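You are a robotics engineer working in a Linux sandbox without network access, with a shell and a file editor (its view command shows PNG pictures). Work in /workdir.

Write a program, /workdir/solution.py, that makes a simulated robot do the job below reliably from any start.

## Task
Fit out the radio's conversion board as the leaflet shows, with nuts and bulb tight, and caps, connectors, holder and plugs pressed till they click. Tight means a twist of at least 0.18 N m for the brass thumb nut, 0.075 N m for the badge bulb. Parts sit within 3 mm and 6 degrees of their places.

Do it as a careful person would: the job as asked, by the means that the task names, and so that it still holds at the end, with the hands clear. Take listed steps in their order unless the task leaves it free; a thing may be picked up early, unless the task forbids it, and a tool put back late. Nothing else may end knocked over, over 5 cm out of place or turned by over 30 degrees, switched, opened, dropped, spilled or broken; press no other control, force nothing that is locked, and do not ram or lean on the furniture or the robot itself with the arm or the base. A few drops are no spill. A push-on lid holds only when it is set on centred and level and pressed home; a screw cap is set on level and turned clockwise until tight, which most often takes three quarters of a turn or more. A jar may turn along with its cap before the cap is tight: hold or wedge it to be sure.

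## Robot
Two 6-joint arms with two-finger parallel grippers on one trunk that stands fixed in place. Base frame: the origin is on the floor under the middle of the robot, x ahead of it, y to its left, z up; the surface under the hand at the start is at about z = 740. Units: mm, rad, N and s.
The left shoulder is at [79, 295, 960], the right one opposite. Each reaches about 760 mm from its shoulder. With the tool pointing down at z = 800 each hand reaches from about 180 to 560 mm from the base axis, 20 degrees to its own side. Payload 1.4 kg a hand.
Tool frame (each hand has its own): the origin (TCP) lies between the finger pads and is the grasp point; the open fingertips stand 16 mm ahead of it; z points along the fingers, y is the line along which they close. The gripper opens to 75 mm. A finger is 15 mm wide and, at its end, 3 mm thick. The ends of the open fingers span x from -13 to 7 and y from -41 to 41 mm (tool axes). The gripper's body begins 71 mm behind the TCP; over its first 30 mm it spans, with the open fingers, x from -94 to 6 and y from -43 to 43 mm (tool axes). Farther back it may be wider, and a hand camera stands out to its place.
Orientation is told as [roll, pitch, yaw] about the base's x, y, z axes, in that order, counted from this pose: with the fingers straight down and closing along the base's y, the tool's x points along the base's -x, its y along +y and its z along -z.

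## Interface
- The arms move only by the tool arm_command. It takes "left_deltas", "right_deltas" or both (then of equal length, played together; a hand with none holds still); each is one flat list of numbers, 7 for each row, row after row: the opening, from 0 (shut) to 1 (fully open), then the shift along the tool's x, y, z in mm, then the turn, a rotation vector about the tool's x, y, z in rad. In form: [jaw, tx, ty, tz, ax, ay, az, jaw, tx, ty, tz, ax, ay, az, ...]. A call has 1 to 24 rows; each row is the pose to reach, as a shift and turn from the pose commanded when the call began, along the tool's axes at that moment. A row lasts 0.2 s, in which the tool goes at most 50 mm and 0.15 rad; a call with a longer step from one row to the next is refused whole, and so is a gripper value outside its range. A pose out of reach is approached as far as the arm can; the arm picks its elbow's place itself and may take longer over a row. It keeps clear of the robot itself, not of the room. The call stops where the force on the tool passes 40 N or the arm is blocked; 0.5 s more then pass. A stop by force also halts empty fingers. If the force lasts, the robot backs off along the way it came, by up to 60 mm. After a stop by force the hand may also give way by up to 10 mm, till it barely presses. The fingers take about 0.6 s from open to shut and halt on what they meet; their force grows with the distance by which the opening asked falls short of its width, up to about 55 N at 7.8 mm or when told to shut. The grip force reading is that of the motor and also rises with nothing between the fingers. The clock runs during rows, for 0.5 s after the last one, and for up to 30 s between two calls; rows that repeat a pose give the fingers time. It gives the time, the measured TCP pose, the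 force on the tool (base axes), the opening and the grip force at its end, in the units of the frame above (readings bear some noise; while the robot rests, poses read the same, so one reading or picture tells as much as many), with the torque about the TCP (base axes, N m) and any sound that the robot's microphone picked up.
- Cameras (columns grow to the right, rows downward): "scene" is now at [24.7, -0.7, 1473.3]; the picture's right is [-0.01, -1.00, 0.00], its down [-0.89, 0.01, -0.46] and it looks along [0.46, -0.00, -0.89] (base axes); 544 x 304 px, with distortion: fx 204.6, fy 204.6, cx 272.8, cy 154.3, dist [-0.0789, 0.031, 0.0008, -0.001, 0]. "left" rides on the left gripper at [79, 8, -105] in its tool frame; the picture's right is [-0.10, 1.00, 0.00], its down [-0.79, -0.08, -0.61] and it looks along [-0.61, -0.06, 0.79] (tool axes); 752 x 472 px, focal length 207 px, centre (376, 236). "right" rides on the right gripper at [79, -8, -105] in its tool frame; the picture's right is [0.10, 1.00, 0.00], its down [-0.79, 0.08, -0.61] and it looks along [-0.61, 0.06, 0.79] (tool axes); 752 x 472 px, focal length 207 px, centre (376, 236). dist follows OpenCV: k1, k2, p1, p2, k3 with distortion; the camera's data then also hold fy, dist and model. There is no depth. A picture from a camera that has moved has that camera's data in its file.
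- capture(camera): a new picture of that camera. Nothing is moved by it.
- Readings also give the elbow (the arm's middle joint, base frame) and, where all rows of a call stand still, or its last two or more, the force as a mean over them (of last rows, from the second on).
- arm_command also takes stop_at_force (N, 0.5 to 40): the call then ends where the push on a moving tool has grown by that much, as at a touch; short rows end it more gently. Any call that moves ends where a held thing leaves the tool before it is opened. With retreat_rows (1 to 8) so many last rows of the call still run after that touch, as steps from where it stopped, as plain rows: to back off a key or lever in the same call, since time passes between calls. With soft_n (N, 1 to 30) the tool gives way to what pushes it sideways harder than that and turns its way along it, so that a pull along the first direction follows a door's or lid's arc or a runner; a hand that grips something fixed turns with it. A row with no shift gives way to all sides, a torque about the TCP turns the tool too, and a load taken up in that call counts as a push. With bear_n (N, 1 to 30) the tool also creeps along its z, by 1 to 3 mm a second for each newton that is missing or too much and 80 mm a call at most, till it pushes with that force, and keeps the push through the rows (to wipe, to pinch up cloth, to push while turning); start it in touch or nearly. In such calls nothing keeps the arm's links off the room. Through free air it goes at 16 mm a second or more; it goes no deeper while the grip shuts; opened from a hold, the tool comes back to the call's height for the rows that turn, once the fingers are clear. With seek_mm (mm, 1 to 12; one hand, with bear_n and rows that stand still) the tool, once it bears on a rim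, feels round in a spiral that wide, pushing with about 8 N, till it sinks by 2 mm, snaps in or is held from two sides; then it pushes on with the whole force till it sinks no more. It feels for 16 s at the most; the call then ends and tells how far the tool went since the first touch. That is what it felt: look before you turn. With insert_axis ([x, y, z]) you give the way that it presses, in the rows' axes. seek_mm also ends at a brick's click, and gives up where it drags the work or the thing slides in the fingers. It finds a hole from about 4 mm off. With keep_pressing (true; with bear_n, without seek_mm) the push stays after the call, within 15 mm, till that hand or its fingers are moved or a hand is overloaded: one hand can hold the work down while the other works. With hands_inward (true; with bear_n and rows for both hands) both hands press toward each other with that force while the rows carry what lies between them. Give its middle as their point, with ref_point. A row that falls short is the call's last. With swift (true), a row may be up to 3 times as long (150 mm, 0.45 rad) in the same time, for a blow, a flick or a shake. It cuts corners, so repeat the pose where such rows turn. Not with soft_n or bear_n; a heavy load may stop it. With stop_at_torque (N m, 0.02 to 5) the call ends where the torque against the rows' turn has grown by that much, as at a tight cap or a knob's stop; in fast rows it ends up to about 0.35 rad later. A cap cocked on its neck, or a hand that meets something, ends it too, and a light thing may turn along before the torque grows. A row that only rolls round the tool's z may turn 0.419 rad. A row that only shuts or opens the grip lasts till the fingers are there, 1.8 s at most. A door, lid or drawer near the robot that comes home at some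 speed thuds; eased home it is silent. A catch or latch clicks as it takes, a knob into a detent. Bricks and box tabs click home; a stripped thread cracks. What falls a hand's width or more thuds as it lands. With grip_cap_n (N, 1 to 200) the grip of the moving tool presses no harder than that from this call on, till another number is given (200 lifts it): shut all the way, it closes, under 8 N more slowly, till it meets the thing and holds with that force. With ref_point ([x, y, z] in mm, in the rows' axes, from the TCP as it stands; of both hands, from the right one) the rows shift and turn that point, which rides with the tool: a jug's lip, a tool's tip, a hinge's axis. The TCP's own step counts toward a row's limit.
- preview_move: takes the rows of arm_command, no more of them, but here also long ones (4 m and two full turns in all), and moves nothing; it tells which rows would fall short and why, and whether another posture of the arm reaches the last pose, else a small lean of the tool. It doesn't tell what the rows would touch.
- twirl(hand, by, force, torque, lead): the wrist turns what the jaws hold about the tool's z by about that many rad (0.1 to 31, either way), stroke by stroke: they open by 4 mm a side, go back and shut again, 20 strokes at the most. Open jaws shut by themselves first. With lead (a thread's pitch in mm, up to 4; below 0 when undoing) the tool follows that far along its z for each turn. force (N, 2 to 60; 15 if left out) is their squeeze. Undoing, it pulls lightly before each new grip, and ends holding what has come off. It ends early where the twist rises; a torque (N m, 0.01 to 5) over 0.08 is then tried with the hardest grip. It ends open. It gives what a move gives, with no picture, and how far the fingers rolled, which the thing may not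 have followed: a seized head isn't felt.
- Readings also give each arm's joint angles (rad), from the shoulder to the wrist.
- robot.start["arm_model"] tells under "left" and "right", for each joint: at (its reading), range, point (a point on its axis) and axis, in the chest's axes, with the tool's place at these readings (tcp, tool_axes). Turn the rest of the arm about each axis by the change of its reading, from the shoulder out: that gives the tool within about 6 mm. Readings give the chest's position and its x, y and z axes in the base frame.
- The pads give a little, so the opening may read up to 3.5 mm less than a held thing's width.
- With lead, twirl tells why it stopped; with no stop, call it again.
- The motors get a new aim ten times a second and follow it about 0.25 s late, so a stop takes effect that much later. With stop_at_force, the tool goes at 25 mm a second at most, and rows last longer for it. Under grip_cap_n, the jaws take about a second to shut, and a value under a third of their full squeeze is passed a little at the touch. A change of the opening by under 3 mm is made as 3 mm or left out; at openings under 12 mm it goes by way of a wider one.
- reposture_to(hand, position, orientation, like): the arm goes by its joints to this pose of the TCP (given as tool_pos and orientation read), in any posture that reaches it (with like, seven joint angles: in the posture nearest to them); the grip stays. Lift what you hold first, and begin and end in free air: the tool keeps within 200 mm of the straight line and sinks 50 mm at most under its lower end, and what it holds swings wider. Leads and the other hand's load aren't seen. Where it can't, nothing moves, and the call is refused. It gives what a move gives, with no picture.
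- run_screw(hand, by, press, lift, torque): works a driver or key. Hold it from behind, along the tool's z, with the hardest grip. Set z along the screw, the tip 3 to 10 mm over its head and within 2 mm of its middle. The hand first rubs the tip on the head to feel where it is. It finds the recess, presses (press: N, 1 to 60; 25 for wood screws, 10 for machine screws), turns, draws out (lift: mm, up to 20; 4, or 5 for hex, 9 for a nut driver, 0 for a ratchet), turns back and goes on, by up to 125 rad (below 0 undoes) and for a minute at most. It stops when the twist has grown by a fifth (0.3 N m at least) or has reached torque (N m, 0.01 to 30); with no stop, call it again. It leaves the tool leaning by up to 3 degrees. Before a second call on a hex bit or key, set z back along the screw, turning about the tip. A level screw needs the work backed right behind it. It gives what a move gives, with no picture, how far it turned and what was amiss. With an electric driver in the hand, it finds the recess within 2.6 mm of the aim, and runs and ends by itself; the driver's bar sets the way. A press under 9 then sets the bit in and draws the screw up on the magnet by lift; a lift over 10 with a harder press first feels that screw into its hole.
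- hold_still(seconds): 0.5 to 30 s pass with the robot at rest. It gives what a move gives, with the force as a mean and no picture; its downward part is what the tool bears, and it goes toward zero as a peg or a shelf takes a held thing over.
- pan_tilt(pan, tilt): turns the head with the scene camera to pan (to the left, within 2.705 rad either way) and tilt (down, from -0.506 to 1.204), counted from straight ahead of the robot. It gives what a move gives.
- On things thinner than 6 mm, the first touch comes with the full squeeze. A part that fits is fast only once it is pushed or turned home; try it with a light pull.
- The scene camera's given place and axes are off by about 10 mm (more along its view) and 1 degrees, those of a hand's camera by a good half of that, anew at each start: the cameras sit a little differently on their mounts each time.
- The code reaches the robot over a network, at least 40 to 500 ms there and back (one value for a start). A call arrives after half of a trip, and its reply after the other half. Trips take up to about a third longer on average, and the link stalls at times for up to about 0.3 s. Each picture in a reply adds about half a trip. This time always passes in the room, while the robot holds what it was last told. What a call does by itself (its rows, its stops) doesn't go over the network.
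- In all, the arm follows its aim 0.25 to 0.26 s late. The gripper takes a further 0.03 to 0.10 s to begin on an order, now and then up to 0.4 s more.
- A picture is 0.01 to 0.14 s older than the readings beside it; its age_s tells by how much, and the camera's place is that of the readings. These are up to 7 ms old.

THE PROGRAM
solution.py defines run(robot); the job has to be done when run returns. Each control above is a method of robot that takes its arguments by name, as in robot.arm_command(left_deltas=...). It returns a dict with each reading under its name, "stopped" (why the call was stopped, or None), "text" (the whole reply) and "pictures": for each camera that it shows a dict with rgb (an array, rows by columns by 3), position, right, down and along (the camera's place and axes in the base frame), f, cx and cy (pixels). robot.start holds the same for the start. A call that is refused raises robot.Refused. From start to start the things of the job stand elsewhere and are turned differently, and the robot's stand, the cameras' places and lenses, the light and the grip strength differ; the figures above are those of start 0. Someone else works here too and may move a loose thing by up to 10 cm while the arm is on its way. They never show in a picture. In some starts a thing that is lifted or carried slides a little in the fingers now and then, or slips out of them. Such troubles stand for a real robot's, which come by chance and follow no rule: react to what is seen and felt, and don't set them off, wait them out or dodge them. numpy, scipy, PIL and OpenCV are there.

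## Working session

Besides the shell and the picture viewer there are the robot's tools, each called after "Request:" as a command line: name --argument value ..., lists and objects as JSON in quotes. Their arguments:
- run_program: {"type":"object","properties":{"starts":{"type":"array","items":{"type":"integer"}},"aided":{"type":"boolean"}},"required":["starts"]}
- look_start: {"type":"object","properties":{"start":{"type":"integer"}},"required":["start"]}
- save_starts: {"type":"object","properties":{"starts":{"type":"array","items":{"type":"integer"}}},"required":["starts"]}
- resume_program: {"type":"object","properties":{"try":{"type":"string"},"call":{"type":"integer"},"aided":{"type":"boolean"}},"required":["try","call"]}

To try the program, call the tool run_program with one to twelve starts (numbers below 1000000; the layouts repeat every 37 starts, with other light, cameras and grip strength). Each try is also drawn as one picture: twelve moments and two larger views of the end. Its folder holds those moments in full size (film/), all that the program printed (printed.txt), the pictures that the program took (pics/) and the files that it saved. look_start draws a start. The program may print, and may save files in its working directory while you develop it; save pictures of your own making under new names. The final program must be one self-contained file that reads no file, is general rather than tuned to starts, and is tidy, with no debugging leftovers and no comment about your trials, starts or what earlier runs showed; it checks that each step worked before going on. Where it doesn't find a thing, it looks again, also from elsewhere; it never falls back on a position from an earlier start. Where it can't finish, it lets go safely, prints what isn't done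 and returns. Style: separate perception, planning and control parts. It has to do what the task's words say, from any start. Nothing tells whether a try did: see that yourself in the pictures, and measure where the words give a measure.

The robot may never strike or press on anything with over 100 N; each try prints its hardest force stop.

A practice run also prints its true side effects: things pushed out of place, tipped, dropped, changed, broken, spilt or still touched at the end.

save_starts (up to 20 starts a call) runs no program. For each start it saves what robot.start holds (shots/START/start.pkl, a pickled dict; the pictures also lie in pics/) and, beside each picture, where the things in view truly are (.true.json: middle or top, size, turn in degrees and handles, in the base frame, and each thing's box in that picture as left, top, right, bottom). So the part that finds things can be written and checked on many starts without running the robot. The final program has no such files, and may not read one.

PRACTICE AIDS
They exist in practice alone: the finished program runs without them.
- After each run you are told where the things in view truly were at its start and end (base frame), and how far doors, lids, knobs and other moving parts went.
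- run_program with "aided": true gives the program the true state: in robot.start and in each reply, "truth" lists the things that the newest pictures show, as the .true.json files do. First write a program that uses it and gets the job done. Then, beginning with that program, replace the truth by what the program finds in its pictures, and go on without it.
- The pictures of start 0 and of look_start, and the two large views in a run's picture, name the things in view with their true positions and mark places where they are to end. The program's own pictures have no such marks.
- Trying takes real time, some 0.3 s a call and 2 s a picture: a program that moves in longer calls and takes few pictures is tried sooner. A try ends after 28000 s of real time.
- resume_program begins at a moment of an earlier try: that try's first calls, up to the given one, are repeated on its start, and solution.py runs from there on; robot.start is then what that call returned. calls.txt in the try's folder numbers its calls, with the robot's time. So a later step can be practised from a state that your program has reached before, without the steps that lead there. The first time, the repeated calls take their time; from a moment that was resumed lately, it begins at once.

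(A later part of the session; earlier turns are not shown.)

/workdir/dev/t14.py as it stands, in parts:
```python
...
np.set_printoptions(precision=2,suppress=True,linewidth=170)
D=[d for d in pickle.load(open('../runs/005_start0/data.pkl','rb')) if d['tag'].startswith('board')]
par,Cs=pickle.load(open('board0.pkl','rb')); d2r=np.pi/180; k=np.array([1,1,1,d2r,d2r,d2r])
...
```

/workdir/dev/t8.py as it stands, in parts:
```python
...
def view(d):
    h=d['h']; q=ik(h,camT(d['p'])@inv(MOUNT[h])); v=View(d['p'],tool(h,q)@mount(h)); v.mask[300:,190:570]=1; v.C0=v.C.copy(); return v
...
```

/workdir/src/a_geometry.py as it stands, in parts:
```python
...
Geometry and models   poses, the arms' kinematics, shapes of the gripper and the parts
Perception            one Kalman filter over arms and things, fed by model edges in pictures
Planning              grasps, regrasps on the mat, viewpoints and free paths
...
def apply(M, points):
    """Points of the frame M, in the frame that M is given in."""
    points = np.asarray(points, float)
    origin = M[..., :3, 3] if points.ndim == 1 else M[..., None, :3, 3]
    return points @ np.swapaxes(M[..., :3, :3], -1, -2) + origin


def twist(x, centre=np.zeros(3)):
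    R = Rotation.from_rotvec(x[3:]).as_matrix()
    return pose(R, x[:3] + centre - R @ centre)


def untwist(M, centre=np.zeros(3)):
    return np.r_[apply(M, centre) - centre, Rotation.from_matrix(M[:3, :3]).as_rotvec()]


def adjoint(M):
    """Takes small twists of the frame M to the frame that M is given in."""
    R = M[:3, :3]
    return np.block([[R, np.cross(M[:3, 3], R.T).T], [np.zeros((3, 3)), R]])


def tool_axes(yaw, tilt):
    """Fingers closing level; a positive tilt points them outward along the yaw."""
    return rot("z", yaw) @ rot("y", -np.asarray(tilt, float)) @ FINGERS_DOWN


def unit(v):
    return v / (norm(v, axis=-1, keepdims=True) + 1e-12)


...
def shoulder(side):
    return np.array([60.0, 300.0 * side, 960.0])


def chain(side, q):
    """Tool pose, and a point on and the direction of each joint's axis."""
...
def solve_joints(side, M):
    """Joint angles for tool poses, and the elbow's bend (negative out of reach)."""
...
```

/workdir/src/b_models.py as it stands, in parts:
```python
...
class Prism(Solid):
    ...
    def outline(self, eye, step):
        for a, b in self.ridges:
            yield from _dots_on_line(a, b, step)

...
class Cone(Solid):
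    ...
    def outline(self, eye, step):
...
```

```bash
cd /workdir/src && cat > c_belief.py <<'E'
# ======================================================================================
# Perception: what is believed
# ======================================================================================

class Belief:
    """The joint uncertainty of arms and things. Each member keeps its own best guess."""

    def __init__(self):
        self.cov, self.members = np.zeros((0, 0)), []

    def admit(self, member, spread):
        n = len(self.cov)
        self.cov = np.pad(self.cov, (0, len(spread)))
        self.cov[n:, n:] = np.diag(np.square(spread))
        self.members.append(member)
        return slice(n, len(self.cov))

    def spread(self, A):
        return A @ self.cov @ A.T

    def update(self, A, H, g, noise):
        """Takes in normal equations H z = g on z = A x + noise, x being the errors."""
        gain = self.cov @ A.T @ inv(np.eye(len(A)) + H @ (self.spread(A) + noise))
        correction = gain @ g
        self.cov = self.cov - gain @ H @ A @ self.cov
        self.cov = (self.cov + self.cov.T) / 2
        for member in self.members:
            member.nudge(correction[member.slot])

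    def replace(self, slot, A, noise):
        """The errors in a slot become A x + noise."""
        rows = A @ self.cov
        own = rows @ A.T + noise
        self.cov[slot], self.cov[:, slot] = rows, rows.T
        self.cov[slot, slot] = own

    def selector(self, slot):
        return np.eye(len(self.cov))[slot]


class Arm:
    """Where a tool and its camera truly are, given what the motors read."""
    OFFSET, BASE, MOUNT, PLAY, LOCAL = (slice(0, 6), slice(6, 12), slice(12, 18),
                                        slice(18, 20), slice(20, 26))
    LOCAL_SPREAD = np.array([0.035, 0.035, 0.045, 0.07, 0.07, 0.07]) * DEG
    SPREAD = np.r_[np.array([1.2, 1.2, 1.2, 2.2, 2.2, 3.0]) * DEG, 5, 5, 3, 0.6 * DEG, 0.6 * DEG,
                   0.3 * DEG, [4] * 3, [0.4 * DEG] * 3, [0.08 * DEG] * 2, LOCAL_SPREAD]

    def __init__(self, belief, name, start):
        self.belief, self.name, self.side = belief, name, 1 if name == "left" else -1
        self.slot = belief.admit(self, self.SPREAD)
        self.errors = np.zeros(len(self.SPREAD))
        self.errors[self.PLAY] = 0.06 * DEG
        self.told_mount = inv(self.told_pose(start)) @ camera_pose(start["pictures"][name])
        self.q = solve_joints(self.side, self.told_pose(start))[0]
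        self.gap = start[name + "_finger_gap"]

    def told_pose(self, reply):
        R = Rotation.from_euler("xyz", reply[self.name + "_orientation"]).as_matrix()
        return pose(R @ FINGERS_DOWN, reply[self.name + "_tool_pos"])

    def read(self, told):
        """Takes a new reading; the part of the error that is local to a posture fades."""
        q = solve_joints(self.side, told)[0]
        keep = np.exp(-norm((q - self.q) * (2, 2, 2, 1, 1, 1)) / 0.8)
        local = slice(self.slot.start + self.LOCAL.start, self.slot.stop)
        self.belief.replace(local, keep * self.belief.selector(local),
                            np.diag((1 - keep ** 2) * self.LOCAL_SPREAD ** 2))
        self.errors[self.LOCAL] *= keep
        self.q = q

    def nudge(self, by):
        self.errors += by

    @property
    def base(self):
        return twist(self.errors[self.BASE], shoulder(self.side))

    def _hang(self, q):
        """The side to which the gripper's weight takes up the play of the wrist's joints."""
        tool, points, axes = chain(self.side, q + self.errors[self.OFFSET])
        return np.tanh((np.cross(apply(tool, (-39, 0, -96)) - points[3:5], -UP) * axes[3:5]).sum(1) / 6)

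    def _true_joints(self, q):
        play = np.r_[0, 0, 0, self._hang(q) * self.errors[self.PLAY], 0]
        return q + self.errors[self.OFFSET] + self.errors[self.LOCAL] + play

    def pose_at(self, q):
        return self.base @ chain(self.side, self._true_joints(q))[0]

    @property
    def pose(self):
        return self.pose_at(self.q)

    @property
    def mount(self):
        return self.told_mount @ twist(self.errors[self.MOUNT])

    def reach(self, M):
        """Readings that put the tool at the poses M, and the room left to the joints' ends."""
        q, bend = solve_joints(self.side, inv(self.base) @ M)
        q = q - self.errors[self.OFFSET]
        room = np.minimum(q - JOINT_LOW, JOINT_HIGH - q).min(-1)
        return q, np.minimum(room, (bend - self.errors[2] - 0.25) / 3)

    def joints_for(self, M):
        q = self.reach(M)[0]
        return q - (self._true_joints(q) - q - self.errors[self.OFFSET])

    def jacobian(self, camera=False):
        """The world twist of the tool, or of its camera, for each error of the belief."""
        _, points, axes = chain(self.side, self._true_joints(self.q))
        joints = adjoint(self.base) @ np.c_[np.cross(points, axes), axes].T
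        mount = adjoint(self.pose @ self.mount) * camera
        own = np.c_[joints, adjoint(pose(p=shoulder(self.side))), mount,
                    joints[:, 3:5] * self._hang(self.q), joints]
        return own @ self.belief.selector(self.slot)


class Thing:
    """A thing that lies in the room (no parent), rides on another thing or is held by an arm."""

    def __init__(self, belief, kind):
        self.belief, self.kind = belief, kind
        self.slot = belief.admit(self, np.ones(6))
        self.parent, self.local, self.known = None, np.eye(4), False

    def nudge(self, by):
        self.local = self.local @ twist(by)

    @property
    def pose(self):
        return self.parent.pose @ self.local if self.parent else self.local

    @property
    def middle(self):
        return apply(self.pose, self.kind.middle)

    @property
    def body(self):
        return self.kind.solids, self.pose

    @property
    def loose(self):
        return self.known and self.parent is None and self.kind in LOOSE_KINDS

    def rides_on(self, other):
        return self.parent is other or isinstance(self.parent, Thing) and self.parent.rides_on(other)

    def jacobian(self):
        own = adjoint(self.pose) @ self.belief.selector(self.slot)
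        return own + self.parent.jacobian() if self.parent else own

    def _own_noise(self, spread, axes):
        A = adjoint(pose(self.pose[:3, :3].T @ axes, self.kind.middle))
        return A @ np.diag(np.square(spread)) @ A.T

    def put(self, M, spread, parent=None):
        """Starts afresh at M; spread is about the middle, in the room's axes."""
        self.parent, self.known = parent, True
        self.local = inv(parent.pose) @ M if parent else M
        self.belief.replace(self.slot, 0 * self.belief.selector(self.slot),
                            self._own_noise(spread, np.eye(3)))

    def loosen(self, spread, axes=np.eye(3)):
        self.belief.cov[self.slot, self.slot] += self._own_noise(spread, axes)

    def hand_to(self, parent):
        """Changes the parent and keeps all that is known about the pose."""
        M, A = self.pose, self.jacobian() - (parent.jacobian() if parent else 0)
        self.belief.replace(self.slot, adjoint(inv(M)) @ A, 0)
        self.parent, self.local = parent, inv(parent.pose) @ M if parent else M

    def constrain(self, M, spread, axes=np.eye(3), against=None):
        """Takes it as measured that the thing is at M, which rides on `against`."""
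        frame = pose(axes, self.middle)
        A = adjoint(inv(frame)) @ (self.jacobian() - (against.jacobian() if against else 0))
        H = np.diag(1 / np.square(spread))
        self.belief.update(A, H, H @ untwist(inv(frame) @ M @ inv(self.pose) @ frame), 0)


def camera_pose(picture):
    u, _, v = np.linalg.svd(np.array([picture["right"], picture["down"], picture["along"]]).T)
    return pose(u @ v, picture["position"])


E
cat > d_vision.py <<'E'
# ======================================================================================
# Perception: reading pictures
# ======================================================================================

def log_colour(rgb):
    return np.log(np.asarray(rgb, "f4") + 20)


class View:
    """A picture, white-balanced on the mat, and the pose of its camera."""

    def __init__(self, picture, camera):
        self.camera, self.dist = camera, picture.get("dist")
        self.f = np.array([picture["f"], picture.get("fy", picture["f"])])
        self.centre = np.array([picture["cx"], picture["cy"]])
        rgb = picture["rgb"].astype("f4")
        self.size = np.array(rgb.shape[1::-1])
        r, g, b = (coarse := rgb[::4, ::4].reshape(-1, 3)).T
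        teal = coarse[(g > 1.15 * r) & (b > 1.15 * r) & (abs(b - g) < 0.25 * g) & (g > 45)]
        if len(teal) > 200:
            rgb *= MAT / np.median(teal[teal[:, 1] >= np.median(teal[:, 1])], axis=0)
        self.log = log_colour(rgb)

    @property
    def eye(self):
        return self.camera[:3, 3]

    def project(self, points):
        p = (points - self.eye) @ self.camera[:3, :3]
        xy = p[..., :2] / np.maximum(p[..., 2:], 1e-3)
        if self.dist is not None:
            r2 = np.minimum((xy ** 2).sum(-1, keepdims=True), 4)
            xy = xy * (1 + self.dist[0] * r2 + self.dist[1] * r2 ** 2)
        return self.centre + self.f * xy

    def rays(self, uv):
        xy = (uv - self.centre) / self.f
        return unit(np.concatenate([xy, np.ones_like(xy[..., :1])], -1) @ self.camera[:3, :3].T)

    def on_level(self, uv, z):
        rays = self.rays(uv)
        return self.eye + rays * (z - self.eye[2]) / np.minimum(rays[..., 2:], -1e-3)

    def shows(self, uv, margin=4):
        return ((uv > margin) & (uv < self.size - margin)).all(-1)

    def sample(self, uv):
        u, v = np.moveaxis(uv - 0.5, -1, 0).astype("f4")
        return cv2.remap(self.log, u, v, cv2.INTER_LINEAR, borderMode=cv2.BORDER_REPLICATE)

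    def pixel_size(self, point):
        return max((point - self.eye) @ self.camera[:3, 2], 20) / self.f[0]


def cast(eye, rays, bodies):
    """Range, colour and index of the body (-1 for the mat) that each ray meets first."""
    depth = (TABLE - eye[2]) / np.minimum(rays[:, 2], -1e-3)
    colour, which = np.tile(np.array(MAT, float), (len(rays), 1)), np.full(len(rays), -1)
    for index, (solids, M) in enumerate(bodies):
        origin, local = (eye - M[:3, 3]) @ M[:3, :3], rays @ M[:3, :3]
        middles = np.array([s.middle for s in solids]) - origin
        outside = (middles ** 2).sum(1) - [s.radius ** 2 for s in solids]
        near = middles @ local.T > np.where(outside > 0, np.sqrt(abs(outside)), -np.inf)[:, None]
        for k in np.flatnonzero(near.any(1)):
            solid, i = solids[k], np.flatnonzero(near[k])
            t, normals = solid.hit(origin, local[i])
            first = t < depth[i]
            i, light = i[first], np.clip(normals[first] @ M[2, :3], -0.4, 1)
            depth[i], which[i] = t[first], index
            colour[i] = solid.colour * (1 - solid.shade * (1 - light))[:, None]
    return depth, colour, which


class Edges:
    """Points on the visible edges of bodies[0], and how well the picture matches the
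    expected change of colour across each at shifts of up to `reach` pixels."""
    HALF = 7
    TAPER = np.hanning(2 * HALF + 3)[2:-2] ** 0.5

    def __init__(self, view, bodies, reach):
        self.view, self.count = view, 0
        points, along = self._visible_points(bodies)
        if not len(points):
            return
        uv = view.project(points)
        tangent = unit(view.project(points + 0.1 * along) - uv)
        normal = tangent[:, ::-1] * (1, -1)
        rays = view.rays(self._across(uv, normal, self.HALF))
        colours = cast(view.eye, rays.reshape(-1, 3), bodies)[1].reshape(rays.shape)
        expected = np.diff(log_colour(ndimage.gaussian_filter1d(colours, 1.3, 1, mode="nearest")),
                           axis=1) * self.TAPER[:, None]
        plain = norm(expected[:, self.HALF - 2:self.HALF + 1], axis=(1, 2)) > 0.045
        self.points, self.uv, self.normal = points[plain], uv[plain], normal[plain]
        self.count, self.shifts = len(self.uv), np.arange(-int(2 * reach), int(2 * reach) + 1) / 2
        if self.count:
            self._match(expected[plain], tangent[plain])

    def _visible_points(self, bodies):
        view, (solids, M) = self.view, bodies[0]
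        eye = apply(inv(M), view.eye)
        dots = [d for s in solids if s.sharp
                for d in s.outline(eye, 3.2 * norm(s.middle - eye) / view.f[0])]
        if not dots:
            return [], []
        points = apply(M, np.vstack([d[0] for d in dots]))
        along = np.vstack([d[1] for d in dots]) @ M[:3, :3].T
        sight = points - view.eye
        seen = view.shows(view.project(points))
        seen[seen] = cast(view.eye, unit(sight[seen]), bodies)[0] > norm(sight[seen], axis=1) - 0.7
        return points[seen], along[seen]

    @staticmethod
    def _across(uv, normal, half):
        return uv[:, None] + (np.arange(-half, half)[:, None] + 0.5) / 2 * normal[:, None]

    def _match(self, expected, tangent):
        line = self._across(self.uv, self.normal, self.HALF + len(self.shifts) // 2)
        seen = np.diff(sum(self.view.sample(line + a * tangent[:, None]) for a in (-1, 0, 1)) / 3, axis=1)
        windows = np.lib.stride_tricks.sliding_window_view(seen, 2 * self.HALF - 1, axis=1)
        size = norm(expected, axis=(1, 2))[:, None]
        self.response = np.einsum("nsck,nkc->ns", windows, expected * self.TAPER[:, None]) / size
        energy = np.einsum("nsck,nsck,k->ns", windows, windows, self.TAPER ** 2)
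        self.likeness = np.maximum(self.response, 0) / np.sqrt(energy + (0.25 * size) ** 2 + 0.03 ** 2)

    def peaks(self, near, width):
        """For each point the best match close to the shift `near`: its shift and quality."""
        r, rows = self.response, np.arange(self.count)
        quality = np.zeros_like(r)
        quality[:, 1:-1] = self.likeness[:, 1:-1] ** 2 * (r[:, 1:-1] >= np.maximum(r[:, :-2], r[:, 2:]))
        k = (quality * np.exp(-0.5 * ((self.shifts - near[:, None]) / width) ** 2)).argmax(1)
        k = k.clip(1, len(self.shifts) - 2)
        a, b, c = (r[rows, k + i] for i in (-1, 0, 1))
        return (self.shifts[k] + 0.25 * np.clip((a - c) / np.minimum(a - 2 * b + c, -1e-6), -1, 1),
                quality[rows, k])

    def best_shift(self):
        """The shifts of all points under the best slide and turn of the whole outline."""
        reach = self.shifts[-1]
        step = max(reach / 12, 0.75)
        votes = ndimage.gaussian_filter1d(self.likeness ** 3, 1.6 * step, axis=1)
        line = np.arange(-reach, reach + 0.1, step)
        slides = np.stack(np.meshgrid(line, line), -1).reshape(-1, 2) @ self.normal.T
        arm = self.uv - self.uv.mean(0)
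        turn = arm[:, 0] * self.normal[:, 1] - arm[:, 1] * self.normal[:, 0]
        trials = np.vstack([slides + turn * a * min(2 * step / (abs(turn).max() + 1), 0.1)
                            for a in (0, -1, 1, -2, 2)])
        k = np.clip(np.round(2 * (trials + reach)).astype(int), 0, len(self.shifts) - 1)
        return trials[votes[np.arange(self.count), k].sum(1).argmax()]

    def jacobian(self, centre):
        """Shift of each point in pixels for a twist of the body about `centre`."""
        R = self.view.camera[:3, :3]
        p = (self.points - self.view.eye) @ R
        pull = np.c_[self.normal, -(self.normal * p[:, :2]).sum(1) / p[:, 2]] * self.view.f[0] / p[:, 2:]
        return np.c_[pull @ R.T, np.cross(self.points - centre, pull @ R.T)]


@dataclass
class Fit:
    """The outcome of fitting a model to a picture, as a twist from where it was expected."""
    move: np.ndarray
    H: np.ndarray
    g: np.ndarray
    count: int
    share: float        # of the edge points that were found
    surprise: float     # the squared size of the move, in spreads


def fit_model(view, moving, fixed, centre, spread):
    """Fits moving[0] under the prior `spread` of its twist; the other bodies only hide it."""
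    prior, move = inv(spread), np.zeros(6)
    size = norm(np.ptp(np.vstack([s.corners for s in moving[0][0]]), axis=0)) / 2
    doubt = np.sqrt(np.trace(spread[:3, :3]) / 2 + np.trace(spread[3:, 3:]) * size ** 2 / 4)
    reach = float(np.clip(2.5 * doubt / view.pixel_size(centre), 2.5, 45))
    while True:
        step = twist(move, centre)
        edges = Edges(view, [(s, step @ M) for s, M in moving] + fixed, reach)
        if edges.count < 8:
            return None
        J, before = edges.jacobian(apply(step, centre)), move
        shift = edges.best_shift() if reach > 4.5 else np.zeros(edges.count)
        for width in np.geomspace(reach / 3, max(reach / 12, 0.5), 6):
            found, quality = edges.peaks(shift, 1.5 * width)
            weight = quality / (1 + ((found - shift) / width) ** 2) ** 2 / 0.5 ** 2
            H, g = J.T @ (J * weight[:, None]), J.T @ (weight * (found + J @ before))
            move = np.linalg.solve(H + prior, g)
            shift = J @ (move - before)
        if reach <= 2.5:
            good = (quality > 0.35) & (abs(found - shift) < 0.9)
            return Fit(move, H, g, edges.count, good.mean(), move @ prior @ move)
        reach = max(reach / 3, 2.5)


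def picture_noise(view, thing):
    """What a fit cannot tell for flaws of model and picture: a twist about the middle."""
    pixel, sight = view.pixel_size(thing.middle), thing.middle - view.eye
    angle = 0.3 * pixel / thing.kind.radius
    noise = np.diag([(0.15 * pixel) ** 2] * 3 + [angle ** 2] * 3)
    noise[:3, :3] += np.outer(sight, sight) * angle ** 2
    return noise


def plan_view(view, z, cell=4.0):
    """The picture laid out on the level z: log colours and the (x, y) of each cell."""
    xy = np.stack(np.meshgrid(np.arange(120, 900, cell), np.arange(-520, 560, cell), indexing="ij"), -1)
    uv = view.project(np.dstack([xy, np.full(xy.shape[:2], z)]))
    return view.sample(uv) * view.shows(uv, 0)[..., None], xy


def find_outline(view, z, evidence, template, yaws):
    """The level pose at which template(x, y) agrees best with evidence(red, green, blue)."""
    plan, xy = plan_view(view, z)
    field = np.pad(evidence(*np.moveaxis(plan, -1, 0)).astype("f4"), 60)
    cells = np.stack(np.meshgrid(*[np.arange(-60, 61) * 4.0] * 2, indexing="ij"), -1)
    best = -np.inf, None
    for R in rot("z", yaws):
        pattern = template(*np.moveaxis(cells @ R[:2, :2], -1, 0)).astype("f4")
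        score = cv2.matchTemplate(field, pattern / abs(pattern).sum(), cv2.TM_CCORR)
        at = np.unravel_index(score.argmax(), score.shape)
        if score[at] > best[0]:
            best = score[at], pose(R, (*xy[at], TABLE))
    return best


def find_board(view):
    """The board by its brown face on the mat, turned so that the white seat is in its place."""
    def brown(r, g, b):
        return 1.0 * ((r - g > 0.12) & (r - g < 0.5) & (g - b > 0.25)) - (g - r > 0.08)

    def face(x, y):
        beyond = np.maximum(abs(x) - 130, abs(y) - 95)
        return 1.0 * (beyond < 0) - 2.0 * ((beyond > 0) & (beyond < 20))

    score, M = find_outline(view, TABLE + BOARD_TOP, brown, face, np.arange(0, 180, 3) * DEG)
    around = np.mgrid[-20:21:4, -20:21:4, 27:28].reshape(3, -1).T + (*SEAT_AT, 0)
    ways = [M, M @ pose(rot("z", np.pi))]
    return score, max(ways, key=lambda W: view.sample(view.project(apply(W, around))[None])[..., 2].mean())


def find_leaflet(view):
    """The leaflet by the pale strip along its foot."""
    def pale(r, g, b):
        return 1.0 * ((r > g) & (g - b < 0.25) & (b > log_colour(110))) - (g - r > 0.08)

    def foot(x, y):
        beyond = np.maximum(-x, abs(y) - 215)
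        return 1.0 * ((beyond < 0) & (x < 40)) - 1.5 * ((beyond > 0) & (beyond < 20) & (x < 30))

    return find_outline(view, TABLE, pale, foot, np.arange(-16, 17, 2) * DEG)


E
cd /workdir && cat > build.sh <<'E'
#!/bin/bash
cd /workdir && cat src/?_*.py > dev/prog.py
E
chmod +x build.sh && ./build.sh && cat > solution.py <<'E'
import sys,pickle,time; sys.path.insert(0,'/workdir/dev')
from prog import *
def run(robot):
    out=[]; rng=np.random.default_rng(0); S={'left':1,'right':-1}
    def go(h,M):
        q,b=solve_joints(S[h],M)
        if b<.25 or (q<JOINT_LOW).any() or (q>JOINT_HIGH).any(): return None
        try: return robot.reposture_to(hand=h,position=M[:3,3].tolist(),orientation=Rotation.from_matrix(M[:3,:3]@FINGERS_DOWN).as_euler('xyz').tolist(),like=np.insert(q,2,0).tolist())
        except robot.Refused as e: print('refused',h,M[:3,3].round(),str(e)[:200])
    def look(h,M,tag):
        r=go(h,M)
        if r is None: print('no',tag); return
        out.append(dict(tag=tag,h=h,r=r,p=robot.capture(camera=h)['pictures'][h]))
    park={h:pose(tool_axes(.7*S[h],0),[270,480*S[h],1000]) for h in S}
    for h in S: go(h,park[h])
    robot.pan_tilt(pan=0,tilt=1.0); p=robot.capture(camera='scene')['pictures']['scene']; v=View(p,camera_pose(p)); sc,B=find_board(v); sl,L=find_leaflet(v)
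    print(sc,B[:3,3],np.arctan2(B[1,0],B[0,0])/DEG,sl,L[:3,3],np.arctan2(L[1,0],L[0,0])/DEG)
    def aim(h,tgt,dyaw,tilt,dist,tag):
        a=np.arctan2(tgt[1]-300*S[h],tgt[0]-60)
        for t in np.arange(tilt,1,.1):
            R=tool_axes(a+dyaw,t); M=pose(R,np.array([*tgt,750])-R@[-.3,0,.954]*dist-R@[79,0,-105])
            if solve_joints(S[h],M)[1]>.3: break
        if M[2,3]<800: print('low',tag); return
        look(h,M,tag)
    b=B[:2,3]
    for h in S:
        for i,(dy,t,d) in enumerate(((0,0,300),(1.3,0,260),(-1.3,.3,260),(0,.6,260))): aim(h,b,dy,t,d,f'board{i}')
        for i,(dx,dy) in enumerate(((-130,100),(-90,280),(80,280),(-60,400))): aim(h,b+[dx,dy*S[h]],0,.1,270,f'survey{i}')
        for i,(dx,dy) in enumerate(((-130,230),(-20,270))): aim(h,b+[dx,dy*S[h]],0,.2,190,f'close{i}')
        go(h,park[h])
    pickle.dump((robot.start,p,out),open('data.pkl','wb'))
E
cd dev && OMP_NUM_THREADS=1 python3 -c "
from prog import *
import pickle,time
for s in (0,3,5,9):
    p=pickle.load(open(f'../shots/{s}/start.pkl','rb'))['pictures']['scene']; t=time.time(); v=View(p,camera_pose(p)); sc,B=find_board(v); sl,L=find_leaflet(v)
    print(sc,B[:3,3],np.arctan2(B[1,0],B[0,0])/DEG,sl,L[:3,3],np.arctan2(L[1,0],L[0,0])/DEG,time.time()-t)
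"
```

```text
0.8242095 [464.  88. 740.] -93.00000000000001 0.49587774 [636.  52. 740.] -2.0 0.10679912567138672
0.78735316 [504.  56. 740.] 93.0 0.47002798 [688.  36. 740.] 0.0 0.09928107261657715
0.55468595 [456.  -8. 740.] -90.00000000000001 0.320805 [368.  28. 740.] -2.0 0.0977475643157959
0.80873513 [516.  24. 740.] -90.00000000000001 0.39495796 [692.  56. 740.] 0.0 0.09783625602722168
```

Request:
run_program --starts '[0,1,3,4,6,9,12,17,18,14]'

```text
start 0: the program ran to its end; ended at 38 s after 42 calls; force stops 0; side effects: none; picture: runs/009_start0/film.png
truly, at the start (base frame, mm): conversion board middle [476.0, 76.0, 778.0], turned -93.0 degrees; red amplifier module middle [549.0, -167.0, 751.0], turned 16.0 degrees; white spacer middle [516.0, -88.0, 747.0], turned 147.0 degrees; white spacer middle [610.0, 142.0, 747.0], turned 158.0 degrees; white spacer middle [439.0, -207.0, 747.0], turned -79.0 degrees; black power supply middle [541.0, 311.0, 756.0], turned 31.0 degrees; wooden clamp bar middle [300.0, 186.0, 746.0], turned -160.0 degrees; black post cap middle [442.0, -302.0, 746.0], turned -131.0 degrees; black post cap middle [299.0, -71.0, 746.0], turned 76.0 degrees; black post cap middle [486.0, -254.0, 746.0], turned -111.0 degrees; black post cap middle [341.0, -92.0, 746.0], turned -155.0 degrees; green terminal block middle [288.0, -139.0, 746.0], turned 174.0 degrees; green terminal block middle [610.0, -39.0, 746.0], turned -128.0 degrees; brass thumb nut middle [308.0, 108.0, 747.0], turned 12.0 degrees; brass thumb nut middle [414.0, 281.0, 747.0], turned -105.0 degrees; green lever connector middle [386.0, 399.0, 747.0], turned 0.0 degrees
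truly, at the end (base frame, mm): conversion board middle [476.0, 76.0, 778.0], turned -93.0 degrees; red amplifier module middle [549.0, -167.0, 751.0], turned 16.0 degrees; white spacer middle [516.0, -88.0, 747.0], turned 147.0 degrees; white spacer middle [591.0, -93.0, 747.0], turned -108.0 degrees; white spacer middle [610.0, 142.0, 747.0], turned 158.0 degrees; white spacer middle [439.0, -207.0, 747.0], turned -79.0 degrees; black power supply middle [541.0, 311.0, 756.0], turned 31.0 degrees; wooden clamp bar middle [300.0, 186.0, 746.0], turned -160.0 degrees; black post cap middle [442.0, -302.0, 746.0], turned -131.0 degrees; black post cap middle [486.0, -254.0, 746.0], turned -111.0 degrees; black post cap middle [341.0, -92.0, 746.0], turned -155.0 degrees; green terminal block middle [288.0, -139.0, 746.0], turned 174.0 degrees; green terminal block middle [610.0, -39.0, 746.0], turned -128.0 degrees; brass thumb nut middle [308.0, 108.0, 747.0], turned 12.0 degrees; brass thumb nut middle [414.0, 281.0, 747.0], turned -105.0 degrees; green lever connector middle [386.0, 399.0, 747.0], turned 0.0 degrees
0.7734417 [464.  88. 740.] -93.00000000000001 0.49296796 [640.  60. 740.] -2.0
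no board1
no board2

start 1: the program ran to its end; ended at 29 s after 38 calls; force stops 0; side effects: none; picture: runs/009_start1/film.png
truly, at the start (base frame, mm): conversion board middle [569.0, 34.0, 778.0], turned -89.0 degrees; red amplifier module middle [636.0, -179.0, 751.0], turned -80.0 degrees; white spacer middle [394.0, -225.0, 747.0], turned -48.0 degrees; white spacer middle [646.0, -331.0, 747.0], turned -163.0 degrees; white spacer middle [448.0, -179.0, 747.0], turned -62.0 degrees; white spacer middle [485.0, -363.0, 747.0], turned 74.0 degrees; black power supply middle [568.0, 251.0, 756.0], turned 132.0 degrees; wooden clamp bar middle [441.0, 408.0, 746.0], turned -151.0 degrees; black post cap middle [514.0, -170.0, 746.0], turned -27.0 degrees; black post cap middle [523.0, -237.0, 746.0], turned 89.0 degrees; black post cap middle [524.0, -291.0, 746.0], turned 164.0 degrees; green terminal block middle [605.0, -368.0, 746.0], turned -16.0 degrees; green terminal block middle [467.0, -241.0, 746.0], turned 80.0 degrees; brass thumb nut middle [722.0, 373.0, 747.0], turned -151.0 degrees; brass thumb nut middle [392.0, 202.0, 747.0], turned 50.0 degrees; green lever connector middle [434.0, 113.0, 747.0], turned -170.0 degrees
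truly, at the end (base frame, mm): conversion board middle [569.0, 34.0, 778.0], turned -89.0 degrees; red amplifier module middle [636.0, -179.0, 751.0], turned -80.0 degrees; white spacer middle [394.0, -225.0, 747.0], turned -48.0 degrees; white spacer middle [646.0, -331.0, 747.0], turned -163.0 degrees; white spacer middle [448.0, -179.0, 747.0], turned -62.0 degrees; white spacer middle [485.0, -363.0, 747.0], turned 74.0 degrees; black power supply middle [568.0, 251.0, 756.0], turned 132.0 degrees; wooden clamp bar middle [441.0, 408.0, 746.0], turned -151.0 degrees; black post cap middle [514.0, -170.0, 746.0], turned -27.0 degrees; black post cap middle [523.0, -237.0, 746.0], turned 89.0 degrees; black post cap middle [524.0, -291.0, 746.0], turned 164.0 degrees; black post cap middle [718.0, -229.0, 746.0], turned 106.0 degrees; green terminal block middle [605.0, -368.0, 746.0], turned -16.0 degrees; green terminal block middle [467.0, -241.0, 746.0], turned 80.0 degrees; brass thumb nut middle [722.0, 373.0, 747.0], turned -151.0 degrees; brass thumb nut middle [392.0, 202.0, 747.0], turned 50.0 degrees
0.7120143 [580.  36. 740.] -87.0 0.4727932 [752.  24. 740.] 4.0
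no board1
no board2
no board1
no board2

start 3: the program ran to its end; ended at 33 s after 42 calls; force stops 0; side effects: none; picture: runs/009_start3/film.png
truly, at the start (base frame, mm): conversion board middle [518.0, 48.0, 778.0], turned 92.0 degrees; red amplifier module middle [583.0, -270.0, 751.0], turned -9.0 degrees; white spacer middle [384.0, -166.0, 747.0], turned -32.0 degrees; white spacer middle [463.0, -233.0, 747.0], turned 148.0 degrees; white spacer middle [589.0, -178.0, 747.0], turned -143.0 degrees; white spacer middle [406.0, -256.0, 747.0], turned -85.0 degrees; black power supply middle [628.0, 289.0, 756.0], turned -77.0 degrees; wooden clamp bar middle [383.0, 228.0, 746.0], turned 83.0 degrees; black post cap middle [497.0, -405.0, 746.0], turned -150.0 degrees; black post cap middle [529.0, -125.0, 746.0], turned -36.0 degrees; black post cap middle [397.0, -316.0, 746.0], turned -102.0 degrees; green terminal block middle [380.0, -214.0, 746.0], turned 154.0 degrees; green terminal block middle [358.0, -286.0, 746.0], turned -57.0 degrees; brass thumb nut middle [487.0, 247.0, 747.0], turned -102.0 degrees; brass thumb nut middle [383.0, 114.0, 747.0], turned 71.0 degrees; green lever connector middle [372.0, 305.0, 747.0], turned -141.0 degrees
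truly, at the end (base frame, mm): conversion board middle [518.0, 48.0, 778.0], turned 92.0 degrees; red amplifier module middle [583.0, -270.0, 751.0], turned -9.0 degrees; white spacer middle [384.0, -166.0, 747.0], turned -32.0 degrees; white spacer middle [463.0, -233.0, 747.0], turned 148.0 degrees; white spacer middle [589.0, -178.0, 747.0], turned -143.0 degrees; white spacer middle [406.0, -256.0, 747.0], turned -85.0 degrees; black power supply middle [628.0, 289.0, 756.0], turned -77.0 degrees; wooden clamp bar middle [383.0, 228.0, 746.0], turned 83.0 degrees; black post cap middle [661.0, 28.0, 746.0], turned 121.0 degrees; black post cap middle [497.0, -405.0, 746.0], turned -150.0 degrees; black post cap middle [529.0, -125.0, 746.0], turned -36.0 degrees; black post cap middle [397.0, -316.0, 746.0], turned -102.0 degrees; green terminal block middle [380.0, -214.0, 746.0], turned 154.0 degrees; green terminal block middle [358.0, -286.0, 746.0], turned -57.0 degrees; brass thumb nut middle [487.0, 247.0, 747.0], turned -102.0 degrees; brass thumb nut middle [383.0, 114.0, 747.0], turned 71.0 degrees
0.7532068 [504.  56. 740.] 93.0 0.47142857 [688.  40. 740.] 0.0
no board1
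no board2

start 4: the program ran to its end; ended at 46 s after 42 calls; force stops 0; side effects: none; picture: runs/009_start4/film.png
truly, at the start (base frame, mm): conversion board middle [562.0, 125.0, 778.0], turned -92.0 degrees; red amplifier module middle [716.0, -184.0, 751.0], turned 92.0 degrees; white spacer middle [429.0, 172.0, 747.0], turned -111.0 degrees; white spacer middle [480.0, -222.0, 747.0], turned -7.0 degrees; white spacer middle [485.0, -59.0, 747.0], turned 171.0 degrees; black power supply middle [678.0, 337.0, 756.0], turned -108.0 degrees; wooden clamp bar middle [453.0, 396.0, 746.0], turned -133.0 degrees; black post cap middle [417.0, -36.0, 746.0], turned -80.0 degrees; black post cap middle [445.0, -220.0, 746.0], turned 41.0 degrees; black post cap middle [436.0, -167.0, 746.0], turned 68.0 degrees; black post cap middle [407.0, -95.0, 746.0], turned -7.0 degrees; green terminal block middle [523.0, -261.0, 746.0], turned -23.0 degrees; green terminal block middle [378.0, 105.0, 746.0], turned 101.0 degrees; brass thumb nut middle [706.0, 182.0, 747.0], turned -130.0 degrees; brass thumb nut middle [409.0, 220.0, 747.0], turned -114.0 degrees; green lever connector middle [528.0, 542.0, 747.0], turned -59.0 degrees
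truly, at the end (base frame, mm): conversion board middle [562.0, 125.0, 778.0], turned -92.0 degrees; red amplifier module middle [716.0, -184.0, 751.0], turned 92.0 degrees; white spacer middle [583.0, -147.0, 747.0], turned 96.0 degrees; white spacer middle [480.0, -222.0, 747.0], turned -7.0 degrees; white spacer middle [485.0, -59.0, 747.0], turned 171.0 degrees; black power supply middle [678.0, 337.0, 756.0], turned -108.0 degrees; wooden clamp bar middle [453.0, 396.0, 746.0], turned -133.0 degrees; black post cap middle [417.0, -36.0, 746.0], turned -80.0 degrees; black post cap middle [445.0, -220.0, 746.0], turned 41.0 degrees; black post cap middle [436.0, -167.0, 746.0], turned 68.0 degrees; black post cap middle [407.0, -95.0, 746.0], turned -7.0 degrees; green terminal block middle [523.0, -261.0, 746.0], turned -23.0 degrees; green terminal block middle [378.0, 105.0, 746.0], turned 101.0 degrees; brass thumb nut middle [706.0, 182.0, 747.0], turned -130.0 degrees; brass thumb nut middle [409.0, 220.0, 747.0], turned -114.0 degrees; green lever connector middle [528.0, 542.0, 747.0], turned -59.0 degrees
0.7614193 [552. 120. 740.] -90.00000000000001 0.4731092 [740. 164. 740.] 0.0
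no board1
no board2

start 6: the program ran to its end; ended at 34 s after 42 calls; force stops 0; side effects: none; picture: runs/009_start6/film.png
truly, at the start (base frame, mm): conversion board middle [537.0, 132.0, 778.0], turned -88.0 degrees; red amplifier module middle [542.0, -78.0, 751.0], turned -80.0 degrees; white spacer middle [451.0, -119.0, 747.0], turned -101.0 degrees; white spacer middle [468.0, -233.0, 747.0], turned 46.0 degrees; white spacer middle [417.0, -193.0, 747.0], turned -123.0 degrees; white spacer middle [412.0, -28.0, 747.0], turned 25.0 degrees; black power supply middle [563.0, 368.0, 756.0], turned -69.0 degrees; wooden clamp bar middle [468.0, 522.0, 746.0], turned 158.0 degrees; black post cap middle [684.0, -263.0, 746.0], turned -93.0 degrees; black post cap middle [430.0, -251.0, 746.0], turned -42.0 degrees; black post cap middle [350.0, -82.0, 746.0], turned -127.0 degrees; green terminal block middle [340.0, 160.0, 746.0], turned 18.0 degrees; green terminal block middle [697.0, -169.0, 746.0], turned 25.0 degrees; brass thumb nut middle [330.0, 221.0, 747.0], turned 74.0 degrees; brass thumb nut middle [418.0, 371.0, 747.0], turned 95.0 degrees; green lever connector middle [347.0, 288.0, 747.0], turned 172.0 degrees
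truly, at the end (base frame, mm): conversion board middle [537.0, 132.0, 778.0], turned -88.0 degrees; red amplifier module middle [542.0, -78.0, 751.0], turned -80.0 degrees; white spacer middle [451.0, -119.0, 747.0], turned -101.0 degrees; white spacer middle [468.0, -233.0, 747.0], turned 46.0 degrees; white spacer middle [417.0, -193.0, 747.0], turned -123.0 degrees; black power supply middle [563.0, 368.0, 756.0], turned -69.0 degrees; wooden clamp bar middle [468.0, 522.0, 746.0], turned 158.0 degrees; black post cap middle [629.0, -190.0, 746.0], turned -126.0 degrees; black post cap middle [684.0, -263.0, 746.0], turned -93.0 degrees; black post cap middle [430.0, -251.0, 746.0], turned -42.0 degrees; green terminal block middle [340.0, 160.0, 746.0], turned 18.0 degrees; green terminal block middle [697.0, -169.0, 746.0], turned 25.0 degrees; brass thumb nut middle [330.0, 221.0, 747.0], turned 74.0 degrees; brass thumb nut middle [418.0, 371.0, 747.0], turned 95.0 degrees; green lever connector middle [347.0, 288.0, 747.0], turned 172.0 degrees; green lever connector middle [399.0, 287.0, 747.0], turned -170.0 degrees
0.77994573 [552. 120. 740.] -87.0 0.48011202 [720. 100. 740.] 0.0
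no board1
no board2

start 9: the program ran to its end; ended at 42 s after 42 calls; force stops 0; side effects: none; picture: runs/009_start9/film.png
truly, at the start (base frame, mm): conversion board middle [525.0, 30.0, 778.0], turned -90.0 degrees; red amplifier module middle [516.0, -354.0, 751.0], turned -76.0 degrees; white spacer middle [659.0, 128.0, 747.0], turned -172.0 degrees; white spacer middle [483.0, -140.0, 747.0], turned -116.0 degrees; white spacer middle [623.0, -228.0, 747.0], turned 132.0 degrees; white spacer middle [389.0, -194.0, 747.0], turned -94.0 degrees; black power supply middle [621.0, 285.0, 756.0], turned -84.0 degrees; wooden clamp bar middle [476.0, 440.0, 746.0], turned -158.0 degrees; black post cap middle [545.0, -207.0, 746.0], turned 149.0 degrees; black post cap middle [394.0, -253.0, 746.0], turned -147.0 degrees; black post cap middle [384.0, -125.0, 746.0], turned 168.0 degrees; green terminal block middle [442.0, -146.0, 746.0], turned -59.0 degrees; green terminal block middle [557.0, -152.0, 746.0], turned 24.0 degrees; brass thumb nut middle [463.0, 248.0, 747.0], turned 4.0 degrees; brass thumb nut middle [554.0, 209.0, 747.0], turned -97.0 degrees; green lever connector middle [381.0, 282.0, 747.0], turned -30.0 degrees
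truly, at the end (base frame, mm): conversion board middle [525.0, 30.0, 778.0], turned -90.0 degrees; red amplifier module middle [516.0, -354.0, 751.0], turned -76.0 degrees; white spacer middle [483.0, -140.0, 747.0], turned -116.0 degrees; white spacer middle [623.0, -228.0, 747.0], turned 132.0 degrees; white spacer middle [389.0, -194.0, 747.0], turned -94.0 degrees; black power supply middle [621.0, 285.0, 756.0], turned -84.0 degrees; wooden clamp bar middle [476.0, 440.0, 746.0], turned -158.0 degrees; black post cap middle [545.0, -207.0, 746.0], turned 149.0 degrees; black post cap middle [695.0, -201.0, 746.0], turned 124.0 degrees; black post cap middle [394.0, -253.0, 746.0], turned -147.0 degrees; black post cap middle [384.0, -125.0, 746.0], turned 168.0 degrees; green terminal block middle [442.0, -146.0, 746.0], turned -59.0 degrees; green terminal block middle [557.0, -152.0, 746.0], turned 24.0 degrees; brass thumb nut middle [463.0, 248.0, 747.0], turned 4.0 degrees; brass thumb nut middle [554.0, 209.0, 747.0], turned -97.0 degrees; green lever connector middle [381.0, 282.0, 747.0], turned -30.0 degrees
0.8151045 [512.  24. 740.] -90.00000000000001 0.4985994 [692.  56. 740.] 0.0
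no board1
no board2

start 12: the program ran to its end; ended at 36 s after 43 calls; force stops 0; side effects: none; picture: runs/009_start12/film.png
truly, at the start (base frame, mm): conversion board middle [375.0, -20.0, 778.0], turned -90.0 degrees; red amplifier module middle [437.0, -291.0, 751.0], turned 112.0 degrees; white spacer middle [223.0, -235.0, 747.0], turned -135.0 degrees; white spacer middle [199.0, -419.0, 747.0], turned 37.0 degrees; white spacer middle [516.0, -217.0, 747.0], turned -143.0 degrees; black power supply middle [396.0, 237.0, 756.0], turned -96.0 degrees; wooden clamp bar middle [288.0, 253.0, 746.0], turned 178.0 degrees; black post cap middle [316.0, -214.0, 746.0], turned 88.0 degrees; black post cap middle [507.0, 47.0, 746.0], turned 1.0 degrees; black post cap middle [257.0, -448.0, 746.0], turned -108.0 degrees; black post cap middle [291.0, -317.0, 746.0], turned -56.0 degrees; green terminal block middle [510.0, -93.0, 746.0], turned -160.0 degrees; green terminal block middle [203.0, 21.0, 746.0], turned 117.0 degrees; brass thumb nut middle [192.0, 71.0, 747.0], turned 176.0 degrees; brass thumb nut middle [217.0, 340.0, 747.0], turned 91.0 degrees; green lever connector middle [524.0, 246.0, 747.0], turned -130.0 degrees
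truly, at the end (base frame, mm): conversion board middle [375.0, -20.0, 778.0], turned -90.0 degrees; red amplifier module middle [437.0, -291.0, 751.0], turned 112.0 degrees; white spacer middle [223.0, -235.0, 747.0], turned -135.0 degrees; white spacer middle [199.0, -419.0, 747.0], turned 37.0 degrees; white spacer middle [516.0, -217.0, 747.0], turned -143.0 degrees; white spacer middle [592.0, -268.0, 747.0], turned 110.0 degrees; black power supply middle [396.0, 237.0, 756.0], turned -96.0 degrees; wooden clamp bar middle [288.0, 253.0, 746.0], turned 178.0 degrees; black post cap middle [316.0, -214.0, 746.0], turned 88.0 degrees; black post cap middle [257.0, -448.0, 746.0], turned -108.0 degrees; black post cap middle [291.0, -317.0, 746.0], turned -56.0 degrees; green terminal block middle [510.0, -93.0, 746.0], turned -160.0 degrees; green terminal block middle [203.0, 21.0, 746.0], turned 117.0 degrees; brass thumb nut middle [192.0, 71.0, 747.0], turned 176.0 degrees; brass thumb nut middle [217.0, 340.0, 747.0], turned 91.0 degrees; green lever connector middle [524.0, 246.0, 747.0], turned -130.0 degrees
0.8194721 [364. -32. 740.] -90.00000000000001 0.53669465 [544. -16. 740.] 0.0
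no board0
refused right [ 240. -261.  829.] it found no way there; nothing moved
no close0

start 17: the program ran to its end; ended at 30 s after 38 calls; force stops 0; side effects: none; picture: runs/009_start17/film.png
truly, at the start (base frame, mm): conversion board middle [593.0, 141.0, 778.0], turned -91.0 degrees; red amplifier module middle [619.0, -119.0, 751.0], turned -84.0 degrees; white spacer middle [449.0, 182.0, 747.0], turned 145.0 degrees; white spacer middle [450.0, -15.0, 747.0], turned -88.0 degrees; white spacer middle [420.0, -59.0, 747.0], turned 116.0 degrees; black power supply middle [688.0, 350.0, 756.0], turned -153.0 degrees; wooden clamp bar middle [564.0, 343.0, 746.0], turned 56.0 degrees; black post cap middle [529.0, -266.0, 746.0], turned 7.0 degrees; black post cap middle [382.0, -37.0, 746.0], turned 149.0 degrees; black post cap middle [488.0, -137.0, 746.0], turned -90.0 degrees; green terminal block middle [446.0, -203.0, 746.0], turned 33.0 degrees; green terminal block middle [412.0, -97.0, 746.0], turned -96.0 degrees; brass thumb nut middle [507.0, 420.0, 747.0], turned 157.0 degrees; brass thumb nut middle [421.0, 459.0, 747.0], turned -161.0 degrees; green lever connector middle [420.0, 249.0, 747.0], turned 19.0 degrees; green lever connector middle [392.0, 299.0, 747.0], turned 70.0 degrees
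truly, at the end (base frame, mm): conversion board middle [593.0, 141.0, 778.0], turned -91.0 degrees; red amplifier module middle [619.0, -119.0, 751.0], turned -84.0 degrees; white spacer middle [577.0, -32.0, 747.0], turned 9.0 degrees; white spacer middle [450.0, -15.0, 747.0], turned -88.0 degrees; white spacer middle [420.0, -59.0, 747.0], turned 116.0 degrees; black power supply middle [688.0, 350.0, 756.0], turned -153.0 degrees; wooden clamp bar middle [564.0, 343.0, 746.0], turned 56.0 degrees; black post cap middle [529.0, -266.0, 746.0], turned 7.0 degrees; black post cap middle [719.0, -173.0, 746.0], turned 2.0 degrees; black post cap middle [382.0, -37.0, 746.0], turned 149.0 degrees; black post cap middle [488.0, -137.0, 746.0], turned -90.0 degrees; green terminal block middle [446.0, -203.0, 746.0], turned 33.0 degrees; green terminal block middle [412.0, -97.0, 746.0], turned -96.0 degrees; brass thumb nut middle [507.0, 420.0, 747.0], turned 157.0 degrees; brass thumb nut middle [421.0, 459.0, 747.0], turned -161.0 degrees; green lever connector middle [420.0, 249.0, 747.0], turned 19.0 degrees
0.78307545 [572. 132. 740.] -90.00000000000001 0.4633053 [744. 100. 740.] 0.0
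no board1
no board2
no board1
no board2

start 18: the program ran to its end; ended at 35 s after 42 calls; force stops 0; side effects: none; picture: runs/009_start18/film.png
truly, at the start (base frame, mm): conversion board middle [490.0, -130.0, 778.0], turned -93.0 degrees; red amplifier module middle [528.0, -392.0, 751.0], turned -68.0 degrees; white spacer middle [285.0, -392.0, 747.0], turned 144.0 degrees; white spacer middle [320.0, -291.0, 747.0], turned -96.0 degrees; white spacer middle [458.0, -303.0, 747.0], turned 27.0 degrees; white spacer middle [617.0, -126.0, 747.0], turned -133.0 degrees; black power supply middle [413.0, 237.0, 756.0], turned 102.0 degrees; wooden clamp bar middle [514.0, 85.0, 746.0], turned 131.0 degrees; black post cap middle [339.0, -54.0, 746.0], turned 31.0 degrees; black post cap middle [575.0, -524.0, 746.0], turned 167.0 degrees; black post cap middle [286.0, -302.0, 746.0], turned -40.0 degrees; green terminal block middle [352.0, 60.0, 746.0], turned 19.0 degrees; green terminal block middle [320.0, -7.0, 746.0], turned -60.0 degrees; brass thumb nut middle [364.0, 107.0, 747.0], turned -103.0 degrees; brass thumb nut middle [425.0, 50.0, 747.0], turned -27.0 degrees; green lever connector middle [355.0, -97.0, 747.0], turned -85.0 degrees
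truly, at the end (base frame, mm): conversion board middle [490.0, -130.0, 778.0], turned -93.0 degrees; red amplifier module middle [528.0, -392.0, 751.0], turned -68.0 degrees; white spacer middle [285.0, -392.0, 747.0], turned 144.0 degrees; white spacer middle [320.0, -291.0, 747.0], turned -96.0 degrees; white spacer middle [458.0, -303.0, 747.0], turned 27.0 degrees; white spacer middle [617.0, -126.0, 747.0], turned -133.0 degrees; black power supply middle [413.0, 237.0, 756.0], turned 102.0 degrees; wooden clamp bar middle [514.0, 85.0, 746.0], turned 131.0 degrees; black post cap middle [339.0, -54.0, 746.0], turned 31.0 degrees; black post cap middle [668.0, -443.0, 746.0], turned 126.0 degrees; black post cap middle [575.0, -524.0, 746.0], turned 167.0 degrees; black post cap middle [286.0, -302.0, 746.0], turned -40.0 degrees; green terminal block middle [352.0, 60.0, 746.0], turned 19.0 degrees; green terminal block middle [320.0, -7.0, 746.0], turned -60.0 degrees; brass thumb nut middle [364.0, 107.0, 747.0], turned -103.0 degrees; brass thumb nut middle [425.0, 50.0, 747.0], turned -27.0 degrees
0.78934044 [ 500. -120.  740.] -93.00000000000001 0.49551818 [ 664. -112.  740.] 0.0
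no board1
no board2

start 14: the program ran to its end; ended at 36 s after 38 calls; force stops 0; side effects: none; picture: runs/009_start14/film.png
truly, at the start (base frame, mm): conversion board middle [578.0, 92.0, 778.0], turned -89.0 degrees; red amplifier module middle [592.0, -213.0, 751.0], turned 68.0 degrees; white spacer middle [438.0, 42.0, 747.0], turned 38.0 degrees; white spacer middle [558.0, -69.0, 747.0], turned -13.0 degrees; white spacer middle [390.0, 91.0, 747.0], turned 79.0 degrees; white spacer middle [355.0, -79.0, 747.0], turned 83.0 degrees; black power supply middle [628.0, 320.0, 756.0], turned -87.0 degrees; wooden clamp bar middle [483.0, 289.0, 746.0], turned -26.0 degrees; black post cap middle [429.0, -289.0, 746.0], turned -75.0 degrees; black post cap middle [369.0, -231.0, 746.0], turned -14.0 degrees; black post cap middle [466.0, -113.0, 746.0], turned -152.0 degrees; black post cap middle [525.0, -88.0, 746.0], turned -4.0 degrees; green terminal block middle [422.0, -130.0, 746.0], turned -165.0 degrees; green terminal block middle [424.0, 132.0, 746.0], turned -53.0 degrees; brass thumb nut middle [398.0, 227.0, 747.0], turned -1.0 degrees; brass thumb nut middle [423.0, 451.0, 747.0], turned 78.0 degrees
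truly, at the end (base frame, mm): conversion board middle [578.0, 92.0, 778.0], turned -89.0 degrees; red amplifier module middle [592.0, -213.0, 751.0], turned 68.0 degrees; white spacer middle [558.0, -69.0, 747.0], turned -13.0 degrees; black power supply middle [628.0, 320.0, 756.0], turned -87.0 degrees; wooden clamp bar middle [483.0, 289.0, 746.0], turned -26.0 degrees; black post cap middle [429.0, -289.0, 746.0], turned -75.0 degrees; black post cap middle [369.0, -231.0, 746.0], turned -14.0 degrees; black post cap middle [466.0, -113.0, 746.0], turned -152.0 degrees; black post cap middle [525.0, -88.0, 746.0], turned -4.0 degrees; green terminal block middle [422.0, -130.0, 746.0], turned -165.0 degrees; green terminal block middle [424.0, 132.0, 746.0], turned -53.0 degrees; brass thumb nut middle [398.0, 227.0, 747.0], turned -1.0 degrees; brass thumb nut middle [423.0, 451.0, 747.0], turned 78.0 degrees; green lever connector middle [445.0, 384.0, 747.0], turned 132.0 degrees; green lever connector middle [691.0, 359.0, 747.0], turned -164.0 degrees; badge lamp holder middle [355.0, 322.0, 753.0], turned -47.0 degrees
0.7139216 [552.  96. 740.] -90.00000000000001 0.3142857 [ 860. -308.  740.] 0.0
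no board1
no board2
no board1
no board2
```

```bash
ls /workdir/runs
```

```text
002_start1
003_start0
004_start0
005_start0
006_start0
007_start0
008_start0
009_start0
009_start1
009_start12
009_start14
009_start17
009_start18
009_start3
009_start4
009_start6
009_start9
```

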